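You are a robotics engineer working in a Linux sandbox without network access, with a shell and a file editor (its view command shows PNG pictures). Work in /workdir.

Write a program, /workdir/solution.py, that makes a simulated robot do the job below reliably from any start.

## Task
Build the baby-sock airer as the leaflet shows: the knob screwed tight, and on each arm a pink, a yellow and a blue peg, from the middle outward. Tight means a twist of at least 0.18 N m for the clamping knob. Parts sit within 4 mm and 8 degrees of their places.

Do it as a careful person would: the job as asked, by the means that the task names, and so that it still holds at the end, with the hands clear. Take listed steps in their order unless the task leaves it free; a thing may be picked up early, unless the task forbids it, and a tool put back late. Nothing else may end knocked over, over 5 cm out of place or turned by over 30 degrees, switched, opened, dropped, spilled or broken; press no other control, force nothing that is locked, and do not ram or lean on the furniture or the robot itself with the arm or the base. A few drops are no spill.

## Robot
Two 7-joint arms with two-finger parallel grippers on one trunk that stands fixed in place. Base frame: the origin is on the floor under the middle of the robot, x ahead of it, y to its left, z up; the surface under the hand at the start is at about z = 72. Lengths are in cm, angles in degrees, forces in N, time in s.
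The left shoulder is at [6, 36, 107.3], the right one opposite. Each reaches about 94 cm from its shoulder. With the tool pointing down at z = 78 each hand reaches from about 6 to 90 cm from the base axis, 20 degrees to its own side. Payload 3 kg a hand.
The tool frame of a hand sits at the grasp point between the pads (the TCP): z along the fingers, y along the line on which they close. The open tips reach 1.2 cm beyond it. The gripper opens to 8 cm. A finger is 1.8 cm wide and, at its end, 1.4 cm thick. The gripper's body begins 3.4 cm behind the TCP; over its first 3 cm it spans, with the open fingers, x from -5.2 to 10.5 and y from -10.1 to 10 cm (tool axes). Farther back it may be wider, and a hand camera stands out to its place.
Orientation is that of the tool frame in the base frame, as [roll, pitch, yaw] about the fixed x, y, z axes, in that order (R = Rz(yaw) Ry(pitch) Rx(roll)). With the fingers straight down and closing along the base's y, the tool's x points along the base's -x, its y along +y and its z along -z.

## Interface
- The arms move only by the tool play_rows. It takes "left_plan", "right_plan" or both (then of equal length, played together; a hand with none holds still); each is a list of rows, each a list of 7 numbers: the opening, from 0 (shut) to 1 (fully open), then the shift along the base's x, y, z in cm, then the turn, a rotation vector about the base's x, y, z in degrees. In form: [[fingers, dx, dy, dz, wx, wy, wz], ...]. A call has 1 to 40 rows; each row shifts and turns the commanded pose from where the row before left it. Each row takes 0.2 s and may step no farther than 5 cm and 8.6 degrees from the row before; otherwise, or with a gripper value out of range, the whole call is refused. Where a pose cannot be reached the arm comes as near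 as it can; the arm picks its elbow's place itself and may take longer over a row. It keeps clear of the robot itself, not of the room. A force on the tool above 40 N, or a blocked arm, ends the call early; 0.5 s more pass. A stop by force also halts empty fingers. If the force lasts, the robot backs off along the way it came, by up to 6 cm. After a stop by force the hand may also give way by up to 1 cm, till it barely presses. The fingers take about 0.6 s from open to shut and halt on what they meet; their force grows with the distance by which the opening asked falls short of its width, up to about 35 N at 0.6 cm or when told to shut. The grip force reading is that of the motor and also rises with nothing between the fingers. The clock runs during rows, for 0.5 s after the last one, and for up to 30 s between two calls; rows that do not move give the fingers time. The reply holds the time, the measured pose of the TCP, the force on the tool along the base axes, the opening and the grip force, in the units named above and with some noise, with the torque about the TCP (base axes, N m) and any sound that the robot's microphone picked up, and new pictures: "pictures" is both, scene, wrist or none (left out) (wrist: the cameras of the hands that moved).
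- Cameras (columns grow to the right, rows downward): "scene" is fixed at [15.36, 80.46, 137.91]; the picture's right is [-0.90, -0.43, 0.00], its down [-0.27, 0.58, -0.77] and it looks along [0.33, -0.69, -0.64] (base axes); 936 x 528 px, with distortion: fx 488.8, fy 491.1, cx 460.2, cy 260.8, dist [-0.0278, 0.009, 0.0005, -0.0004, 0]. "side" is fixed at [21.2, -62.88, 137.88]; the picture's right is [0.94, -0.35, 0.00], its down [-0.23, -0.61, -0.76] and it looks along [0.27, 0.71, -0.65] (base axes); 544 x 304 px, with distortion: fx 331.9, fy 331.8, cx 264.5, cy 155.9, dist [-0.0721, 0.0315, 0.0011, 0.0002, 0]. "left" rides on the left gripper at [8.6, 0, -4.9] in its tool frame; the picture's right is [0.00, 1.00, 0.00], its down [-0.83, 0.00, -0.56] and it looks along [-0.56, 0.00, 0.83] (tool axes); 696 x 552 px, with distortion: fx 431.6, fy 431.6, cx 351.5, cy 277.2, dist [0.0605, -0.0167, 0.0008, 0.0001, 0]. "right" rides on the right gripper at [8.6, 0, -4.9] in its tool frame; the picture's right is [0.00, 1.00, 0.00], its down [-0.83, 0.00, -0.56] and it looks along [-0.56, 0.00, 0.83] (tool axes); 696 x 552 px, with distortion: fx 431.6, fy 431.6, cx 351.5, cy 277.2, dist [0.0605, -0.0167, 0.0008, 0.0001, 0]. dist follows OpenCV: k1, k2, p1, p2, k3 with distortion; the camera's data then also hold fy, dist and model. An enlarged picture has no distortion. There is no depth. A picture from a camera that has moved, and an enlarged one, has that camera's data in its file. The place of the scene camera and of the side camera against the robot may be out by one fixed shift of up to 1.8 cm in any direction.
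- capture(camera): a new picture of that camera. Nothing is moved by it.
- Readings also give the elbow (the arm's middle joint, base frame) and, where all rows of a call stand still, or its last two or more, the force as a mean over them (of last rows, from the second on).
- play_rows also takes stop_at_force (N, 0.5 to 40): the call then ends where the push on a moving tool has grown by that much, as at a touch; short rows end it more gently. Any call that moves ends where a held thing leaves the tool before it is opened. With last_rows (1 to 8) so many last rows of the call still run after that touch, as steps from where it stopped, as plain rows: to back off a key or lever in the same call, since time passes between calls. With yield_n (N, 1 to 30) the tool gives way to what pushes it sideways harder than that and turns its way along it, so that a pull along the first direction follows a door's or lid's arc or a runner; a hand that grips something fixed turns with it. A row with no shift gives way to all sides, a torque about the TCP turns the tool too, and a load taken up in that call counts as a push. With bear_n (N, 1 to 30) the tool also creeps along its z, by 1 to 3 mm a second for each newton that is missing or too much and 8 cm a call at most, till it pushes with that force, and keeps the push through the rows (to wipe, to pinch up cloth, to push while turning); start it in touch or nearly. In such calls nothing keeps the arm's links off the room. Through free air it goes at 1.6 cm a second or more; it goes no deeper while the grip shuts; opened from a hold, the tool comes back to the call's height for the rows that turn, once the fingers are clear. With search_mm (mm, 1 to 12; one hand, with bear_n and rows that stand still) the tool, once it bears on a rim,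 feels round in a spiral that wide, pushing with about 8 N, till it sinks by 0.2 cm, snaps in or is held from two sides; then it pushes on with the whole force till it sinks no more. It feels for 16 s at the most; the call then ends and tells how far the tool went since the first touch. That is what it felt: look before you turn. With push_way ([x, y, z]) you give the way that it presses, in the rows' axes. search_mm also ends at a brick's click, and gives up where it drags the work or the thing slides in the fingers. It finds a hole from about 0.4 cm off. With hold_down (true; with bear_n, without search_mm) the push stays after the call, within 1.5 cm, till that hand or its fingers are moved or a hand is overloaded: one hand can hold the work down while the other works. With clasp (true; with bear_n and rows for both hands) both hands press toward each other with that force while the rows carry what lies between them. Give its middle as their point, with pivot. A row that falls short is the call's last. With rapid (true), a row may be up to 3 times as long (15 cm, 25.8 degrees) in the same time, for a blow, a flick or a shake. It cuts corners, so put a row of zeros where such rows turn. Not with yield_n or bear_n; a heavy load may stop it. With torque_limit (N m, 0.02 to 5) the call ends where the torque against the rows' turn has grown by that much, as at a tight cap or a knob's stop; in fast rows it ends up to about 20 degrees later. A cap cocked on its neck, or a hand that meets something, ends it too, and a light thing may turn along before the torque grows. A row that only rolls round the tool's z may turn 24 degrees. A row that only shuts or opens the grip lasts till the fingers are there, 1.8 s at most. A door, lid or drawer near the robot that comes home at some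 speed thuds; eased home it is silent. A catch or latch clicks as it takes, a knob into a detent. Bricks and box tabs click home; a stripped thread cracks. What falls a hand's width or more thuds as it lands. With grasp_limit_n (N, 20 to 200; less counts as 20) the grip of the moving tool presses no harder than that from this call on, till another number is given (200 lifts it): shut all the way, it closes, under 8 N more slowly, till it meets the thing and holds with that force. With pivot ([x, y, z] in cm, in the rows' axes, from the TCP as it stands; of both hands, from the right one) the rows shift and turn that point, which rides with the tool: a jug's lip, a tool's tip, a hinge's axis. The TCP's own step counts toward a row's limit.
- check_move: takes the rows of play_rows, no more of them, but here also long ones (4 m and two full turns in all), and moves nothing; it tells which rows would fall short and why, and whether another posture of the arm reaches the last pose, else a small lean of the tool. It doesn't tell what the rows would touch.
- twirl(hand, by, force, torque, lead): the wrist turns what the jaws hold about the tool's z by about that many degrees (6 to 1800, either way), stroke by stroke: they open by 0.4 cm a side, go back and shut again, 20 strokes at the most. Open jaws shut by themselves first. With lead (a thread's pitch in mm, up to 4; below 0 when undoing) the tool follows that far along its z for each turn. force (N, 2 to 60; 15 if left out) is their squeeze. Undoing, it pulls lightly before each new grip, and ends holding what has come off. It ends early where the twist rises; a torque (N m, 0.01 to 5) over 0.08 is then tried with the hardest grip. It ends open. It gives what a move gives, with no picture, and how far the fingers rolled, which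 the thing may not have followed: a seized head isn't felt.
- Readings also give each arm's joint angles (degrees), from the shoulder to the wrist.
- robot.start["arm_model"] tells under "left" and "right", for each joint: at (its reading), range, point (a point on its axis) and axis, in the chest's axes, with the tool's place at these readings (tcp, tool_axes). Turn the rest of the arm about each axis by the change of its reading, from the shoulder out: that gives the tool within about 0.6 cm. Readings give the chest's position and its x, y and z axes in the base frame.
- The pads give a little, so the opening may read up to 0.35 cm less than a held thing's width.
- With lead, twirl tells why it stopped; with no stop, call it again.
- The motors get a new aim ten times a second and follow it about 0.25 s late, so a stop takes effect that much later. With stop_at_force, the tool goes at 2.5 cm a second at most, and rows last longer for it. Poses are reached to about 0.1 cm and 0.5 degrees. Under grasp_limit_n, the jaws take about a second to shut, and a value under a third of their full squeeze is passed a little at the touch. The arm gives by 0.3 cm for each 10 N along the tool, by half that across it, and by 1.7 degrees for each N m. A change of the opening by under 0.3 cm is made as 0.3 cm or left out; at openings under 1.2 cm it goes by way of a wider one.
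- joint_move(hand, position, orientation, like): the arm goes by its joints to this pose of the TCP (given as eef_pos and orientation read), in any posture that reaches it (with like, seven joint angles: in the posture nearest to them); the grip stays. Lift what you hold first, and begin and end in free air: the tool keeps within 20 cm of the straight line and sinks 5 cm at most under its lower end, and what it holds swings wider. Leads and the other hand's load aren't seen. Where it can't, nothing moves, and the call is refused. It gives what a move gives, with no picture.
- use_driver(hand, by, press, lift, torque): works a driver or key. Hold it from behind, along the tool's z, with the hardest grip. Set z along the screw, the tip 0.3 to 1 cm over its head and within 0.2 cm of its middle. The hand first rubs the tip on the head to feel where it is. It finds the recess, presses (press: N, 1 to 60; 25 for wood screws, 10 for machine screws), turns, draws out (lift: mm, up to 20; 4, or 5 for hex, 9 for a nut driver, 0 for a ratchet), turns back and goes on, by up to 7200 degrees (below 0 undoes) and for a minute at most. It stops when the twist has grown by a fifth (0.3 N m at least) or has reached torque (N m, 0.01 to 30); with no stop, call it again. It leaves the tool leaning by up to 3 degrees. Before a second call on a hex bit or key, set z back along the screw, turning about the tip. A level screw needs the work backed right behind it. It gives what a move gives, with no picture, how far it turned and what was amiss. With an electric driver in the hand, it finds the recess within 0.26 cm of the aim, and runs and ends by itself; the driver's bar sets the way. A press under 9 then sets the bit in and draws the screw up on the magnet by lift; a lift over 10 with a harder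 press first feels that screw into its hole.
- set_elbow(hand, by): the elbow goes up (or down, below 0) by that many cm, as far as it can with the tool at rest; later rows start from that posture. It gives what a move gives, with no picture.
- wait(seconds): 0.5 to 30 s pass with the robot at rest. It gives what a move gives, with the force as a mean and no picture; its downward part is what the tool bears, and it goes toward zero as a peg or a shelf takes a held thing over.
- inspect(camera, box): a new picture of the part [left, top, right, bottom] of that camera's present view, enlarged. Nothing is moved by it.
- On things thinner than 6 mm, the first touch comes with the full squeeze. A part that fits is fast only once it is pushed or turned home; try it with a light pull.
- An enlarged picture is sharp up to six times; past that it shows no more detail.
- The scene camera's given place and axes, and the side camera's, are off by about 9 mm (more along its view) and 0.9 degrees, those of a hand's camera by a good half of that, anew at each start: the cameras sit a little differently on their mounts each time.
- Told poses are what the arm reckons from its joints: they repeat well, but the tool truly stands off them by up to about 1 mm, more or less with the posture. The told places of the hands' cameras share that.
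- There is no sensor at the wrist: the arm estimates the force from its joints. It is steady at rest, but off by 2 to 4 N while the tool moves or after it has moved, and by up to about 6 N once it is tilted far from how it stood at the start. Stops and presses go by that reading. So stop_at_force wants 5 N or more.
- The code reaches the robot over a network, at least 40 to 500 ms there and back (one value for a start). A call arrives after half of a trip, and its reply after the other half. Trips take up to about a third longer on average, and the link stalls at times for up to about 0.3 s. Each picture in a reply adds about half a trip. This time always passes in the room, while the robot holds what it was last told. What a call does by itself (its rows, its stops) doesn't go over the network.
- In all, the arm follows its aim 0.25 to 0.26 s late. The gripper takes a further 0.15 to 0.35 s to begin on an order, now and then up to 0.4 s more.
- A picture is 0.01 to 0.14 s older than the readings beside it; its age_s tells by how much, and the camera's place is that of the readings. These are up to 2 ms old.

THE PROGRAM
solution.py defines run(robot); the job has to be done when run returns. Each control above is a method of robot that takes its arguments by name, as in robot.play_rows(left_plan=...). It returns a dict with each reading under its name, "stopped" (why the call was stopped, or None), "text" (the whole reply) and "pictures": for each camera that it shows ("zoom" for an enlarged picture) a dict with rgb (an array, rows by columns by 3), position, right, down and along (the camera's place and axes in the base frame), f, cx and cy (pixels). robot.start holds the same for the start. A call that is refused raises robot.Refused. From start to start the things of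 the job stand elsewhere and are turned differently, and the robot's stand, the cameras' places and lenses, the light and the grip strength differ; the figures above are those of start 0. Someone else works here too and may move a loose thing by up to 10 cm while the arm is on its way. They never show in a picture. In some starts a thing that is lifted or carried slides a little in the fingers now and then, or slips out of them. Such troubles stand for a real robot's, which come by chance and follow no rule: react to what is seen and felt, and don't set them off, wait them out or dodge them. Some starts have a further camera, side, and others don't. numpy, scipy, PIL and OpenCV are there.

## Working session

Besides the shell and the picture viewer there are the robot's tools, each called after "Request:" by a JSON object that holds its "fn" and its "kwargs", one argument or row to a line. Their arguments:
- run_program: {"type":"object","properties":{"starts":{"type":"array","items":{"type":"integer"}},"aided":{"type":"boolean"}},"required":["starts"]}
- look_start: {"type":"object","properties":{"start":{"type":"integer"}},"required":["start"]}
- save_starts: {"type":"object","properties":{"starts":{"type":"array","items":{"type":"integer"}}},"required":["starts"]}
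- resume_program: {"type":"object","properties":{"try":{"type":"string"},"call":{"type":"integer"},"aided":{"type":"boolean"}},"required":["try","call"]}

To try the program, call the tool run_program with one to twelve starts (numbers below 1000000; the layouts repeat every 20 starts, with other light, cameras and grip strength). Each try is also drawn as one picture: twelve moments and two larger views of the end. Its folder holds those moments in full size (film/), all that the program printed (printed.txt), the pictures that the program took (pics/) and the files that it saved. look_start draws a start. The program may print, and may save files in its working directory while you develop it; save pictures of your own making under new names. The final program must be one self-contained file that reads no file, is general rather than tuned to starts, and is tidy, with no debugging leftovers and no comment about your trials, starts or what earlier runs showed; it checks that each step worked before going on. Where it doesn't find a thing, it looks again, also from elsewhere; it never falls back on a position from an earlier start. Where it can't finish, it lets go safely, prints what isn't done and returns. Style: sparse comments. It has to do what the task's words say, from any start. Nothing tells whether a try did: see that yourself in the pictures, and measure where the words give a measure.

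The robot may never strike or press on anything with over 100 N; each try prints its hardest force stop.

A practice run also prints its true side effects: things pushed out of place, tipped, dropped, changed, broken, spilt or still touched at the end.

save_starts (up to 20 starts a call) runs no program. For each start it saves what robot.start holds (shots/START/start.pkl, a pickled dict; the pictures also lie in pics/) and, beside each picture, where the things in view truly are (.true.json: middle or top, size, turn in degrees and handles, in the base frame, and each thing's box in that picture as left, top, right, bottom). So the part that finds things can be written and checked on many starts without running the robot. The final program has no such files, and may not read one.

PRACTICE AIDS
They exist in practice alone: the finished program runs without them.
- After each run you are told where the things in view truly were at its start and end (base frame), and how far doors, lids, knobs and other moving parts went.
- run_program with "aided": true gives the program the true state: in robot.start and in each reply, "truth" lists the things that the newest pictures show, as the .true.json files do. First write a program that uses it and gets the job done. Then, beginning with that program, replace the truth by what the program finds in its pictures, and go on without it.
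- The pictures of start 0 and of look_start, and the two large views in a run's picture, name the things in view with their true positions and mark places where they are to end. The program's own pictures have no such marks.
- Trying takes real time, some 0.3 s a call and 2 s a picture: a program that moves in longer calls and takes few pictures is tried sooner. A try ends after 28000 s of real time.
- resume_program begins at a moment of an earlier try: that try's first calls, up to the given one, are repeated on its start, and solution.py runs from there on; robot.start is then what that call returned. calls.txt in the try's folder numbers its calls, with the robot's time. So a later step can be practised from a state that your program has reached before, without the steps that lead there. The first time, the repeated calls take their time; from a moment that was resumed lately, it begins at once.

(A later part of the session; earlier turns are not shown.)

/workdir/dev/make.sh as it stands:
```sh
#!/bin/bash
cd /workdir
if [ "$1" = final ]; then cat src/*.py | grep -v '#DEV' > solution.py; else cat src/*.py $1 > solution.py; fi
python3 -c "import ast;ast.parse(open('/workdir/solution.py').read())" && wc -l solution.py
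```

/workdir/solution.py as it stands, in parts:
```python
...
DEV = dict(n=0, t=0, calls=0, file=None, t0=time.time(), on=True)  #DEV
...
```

View /tmp/m.png

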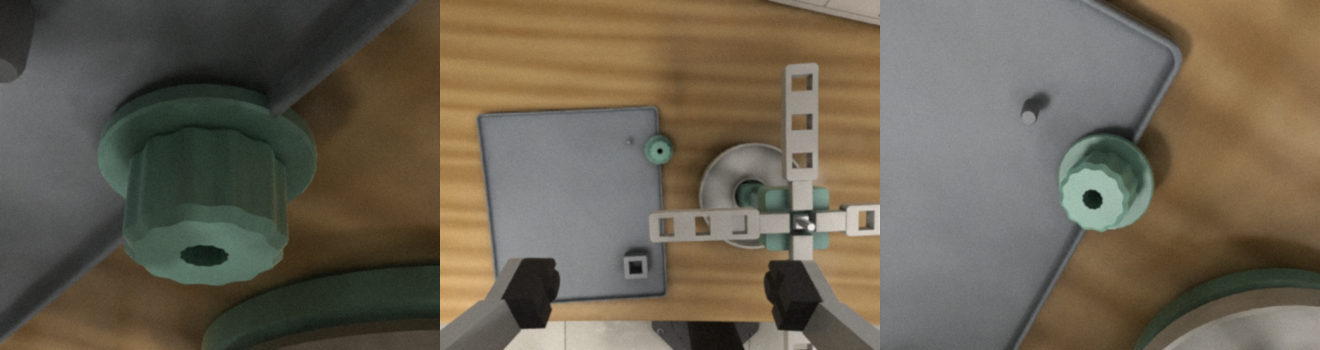

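Request:
{"fn": "resume_program", "kwargs": {
  "try": "035_start35",
  "call": 166
}}

```text
start 35: the program ran to its end; ended at 556 s after 41 calls; force stops 0; side effects: none; picture: runs/039_start35/film.png
truly, at the start (base frame, cm): weighted airer foot middle [51.9, 12.5, 74.3], turned 105.0 degrees; drip dish middle [56.3, 44.9, 73.4], turned -86.0 degrees; square mast middle [43.3, 31.9, 80.8], turned -86.0 degrees; square hub middle [42.3, 44.4, 73.6], turned -86.0 degrees; airer arm middle [59.8, -13.0, 74.4], turned -6.0 degrees; pink hanging peg middle [42.0, -18.2, 76.4], turned -96.0 degrees; yellow hanging peg middle [48.0, -14.8, 76.4], turned -96.0 degrees; blue hanging peg middle [42.9, -10.2, 76.4], turned -96.0 degrees; airer arm middle [59.2, -19.0, 74.4], turned -6.0 degrees; pink hanging peg middle [40.8, -30.1, 76.4], turned -96.0 degrees; yellow hanging peg middle [46.8, -26.7, 76.4], turned -96.0 degrees; blue hanging peg middle [41.6, -22.1, 76.4], turned -96.0 degrees; airer arm middle [58.6, -24.9, 74.4], turned -6.0 degrees; pink hanging peg middle [47.6, -18.8, 76.4], turned -96.0 degrees; yellow hanging peg middle [42.5, -14.2, 76.4], turned -96.0 degrees; blue hanging peg middle [48.5, -10.8, 76.4], turned -96.0 degrees
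truly, at the end (base frame, cm): weighted airer foot middle [51.9, 12.4, 74.3], turned 100.0 degrees; drip dish middle [51.9, 12.4, 74.5], turned -121.0 degrees; square mast middle [51.9, 12.4, 81.9], turned -79.0 degrees; square hub middle [51.9, 12.4, 86.8], turned -169.0 degrees; airer arm middle [59.3, 13.8, 87.4], turned 11.0 degrees; pink hanging peg middle [42.0, -18.2, 76.4], turned -96.0 degrees; airer arm middle [53.2, 5.0, 87.4], turned -80.0 degrees; pink hanging peg middle [40.8, -30.1, 76.4], turned -96.0 degrees; yellow hanging peg middle [46.8, -26.7, 76.4], turned -96.0 degrees; blue hanging peg middle [41.6, -22.1, 76.4], turned -96.0 degrees; airer arm middle [50.4, 19.8, 87.4], turned 102.0 degrees; yellow hanging peg middle [42.5, -14.2, 76.4], turned -96.0 degrees; blue hanging peg middle [48.5, -10.8, 76.4], turned -96.0 degrees; airer arm middle [44.5, 11.0, 87.4], turned -169.0 degrees; pink hanging peg middle [46.3, -30.7, 76.4], turned -96.0 degrees; yellow hanging peg middle [41.2, -26.1, 76.4], turned -96.0 degrees
```

```bash
cd /workdir; grep -E "NOTE|SETBACK|FOUND|twirl|seated" runs/039_start35/log.txt | cut -c1-190; dev/make.sh final; cmp solution.py runs/038_start112/solution.py && echo "final file = the one tried"; grep -c "DEV\|dev_\|pickle" solution.py
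```

```text
[6 340] FOUND knob [59.48 33.1  73.51] tilt 176 yaw -60
[6 340] NOTE pinch left [-0.   -0.1  -0.64] [0.   0.21 0.98] 8
[12 353] NOTE meet 1.8 [-0.27 -0.16  1.8 ] [ 0.5   0.29 -0.82]
[14 360] NOTE meet 1.8 [-0.27 -0.16  1.8 ] [ 0.5   0.29 -0.82]
[18 371] NOTE taker miss [ 0.01  0.09  0.03  0.19  0.31 -0.18]
[31 462]     . twirl r 0 [51.83 12.38 91.35] F [1.2 1.6 0.5] w 4.48 q [ 57  31 -12 100   7  49 119]  {'fingers rolled': 1200.0, 'strokes': 7}
[32 523]     . twirl r 0 [51.68 12.39 91.16] F [0.4 0.3 1.8] w 4.44 q [ 57  31 -12 100   8  50 119]  {'fingers rolled': 900.0, 'strokes': 6}
[33 547]     . twirl r 0 [51.72 12.29 91.15] F [-1.   0.7  2.8] w 4.44 q [ 34  31  14 100  -9  49 -10] the twist at the wrist rose to the torque asked for {'fingers rolled': 93.0, 'strokes':
[34 547]   seated [-0.13 -0.15 -0.02 -0.35  0.67 -0.  ] 0.9
2069 solution.py
final file = the one tried
0
```

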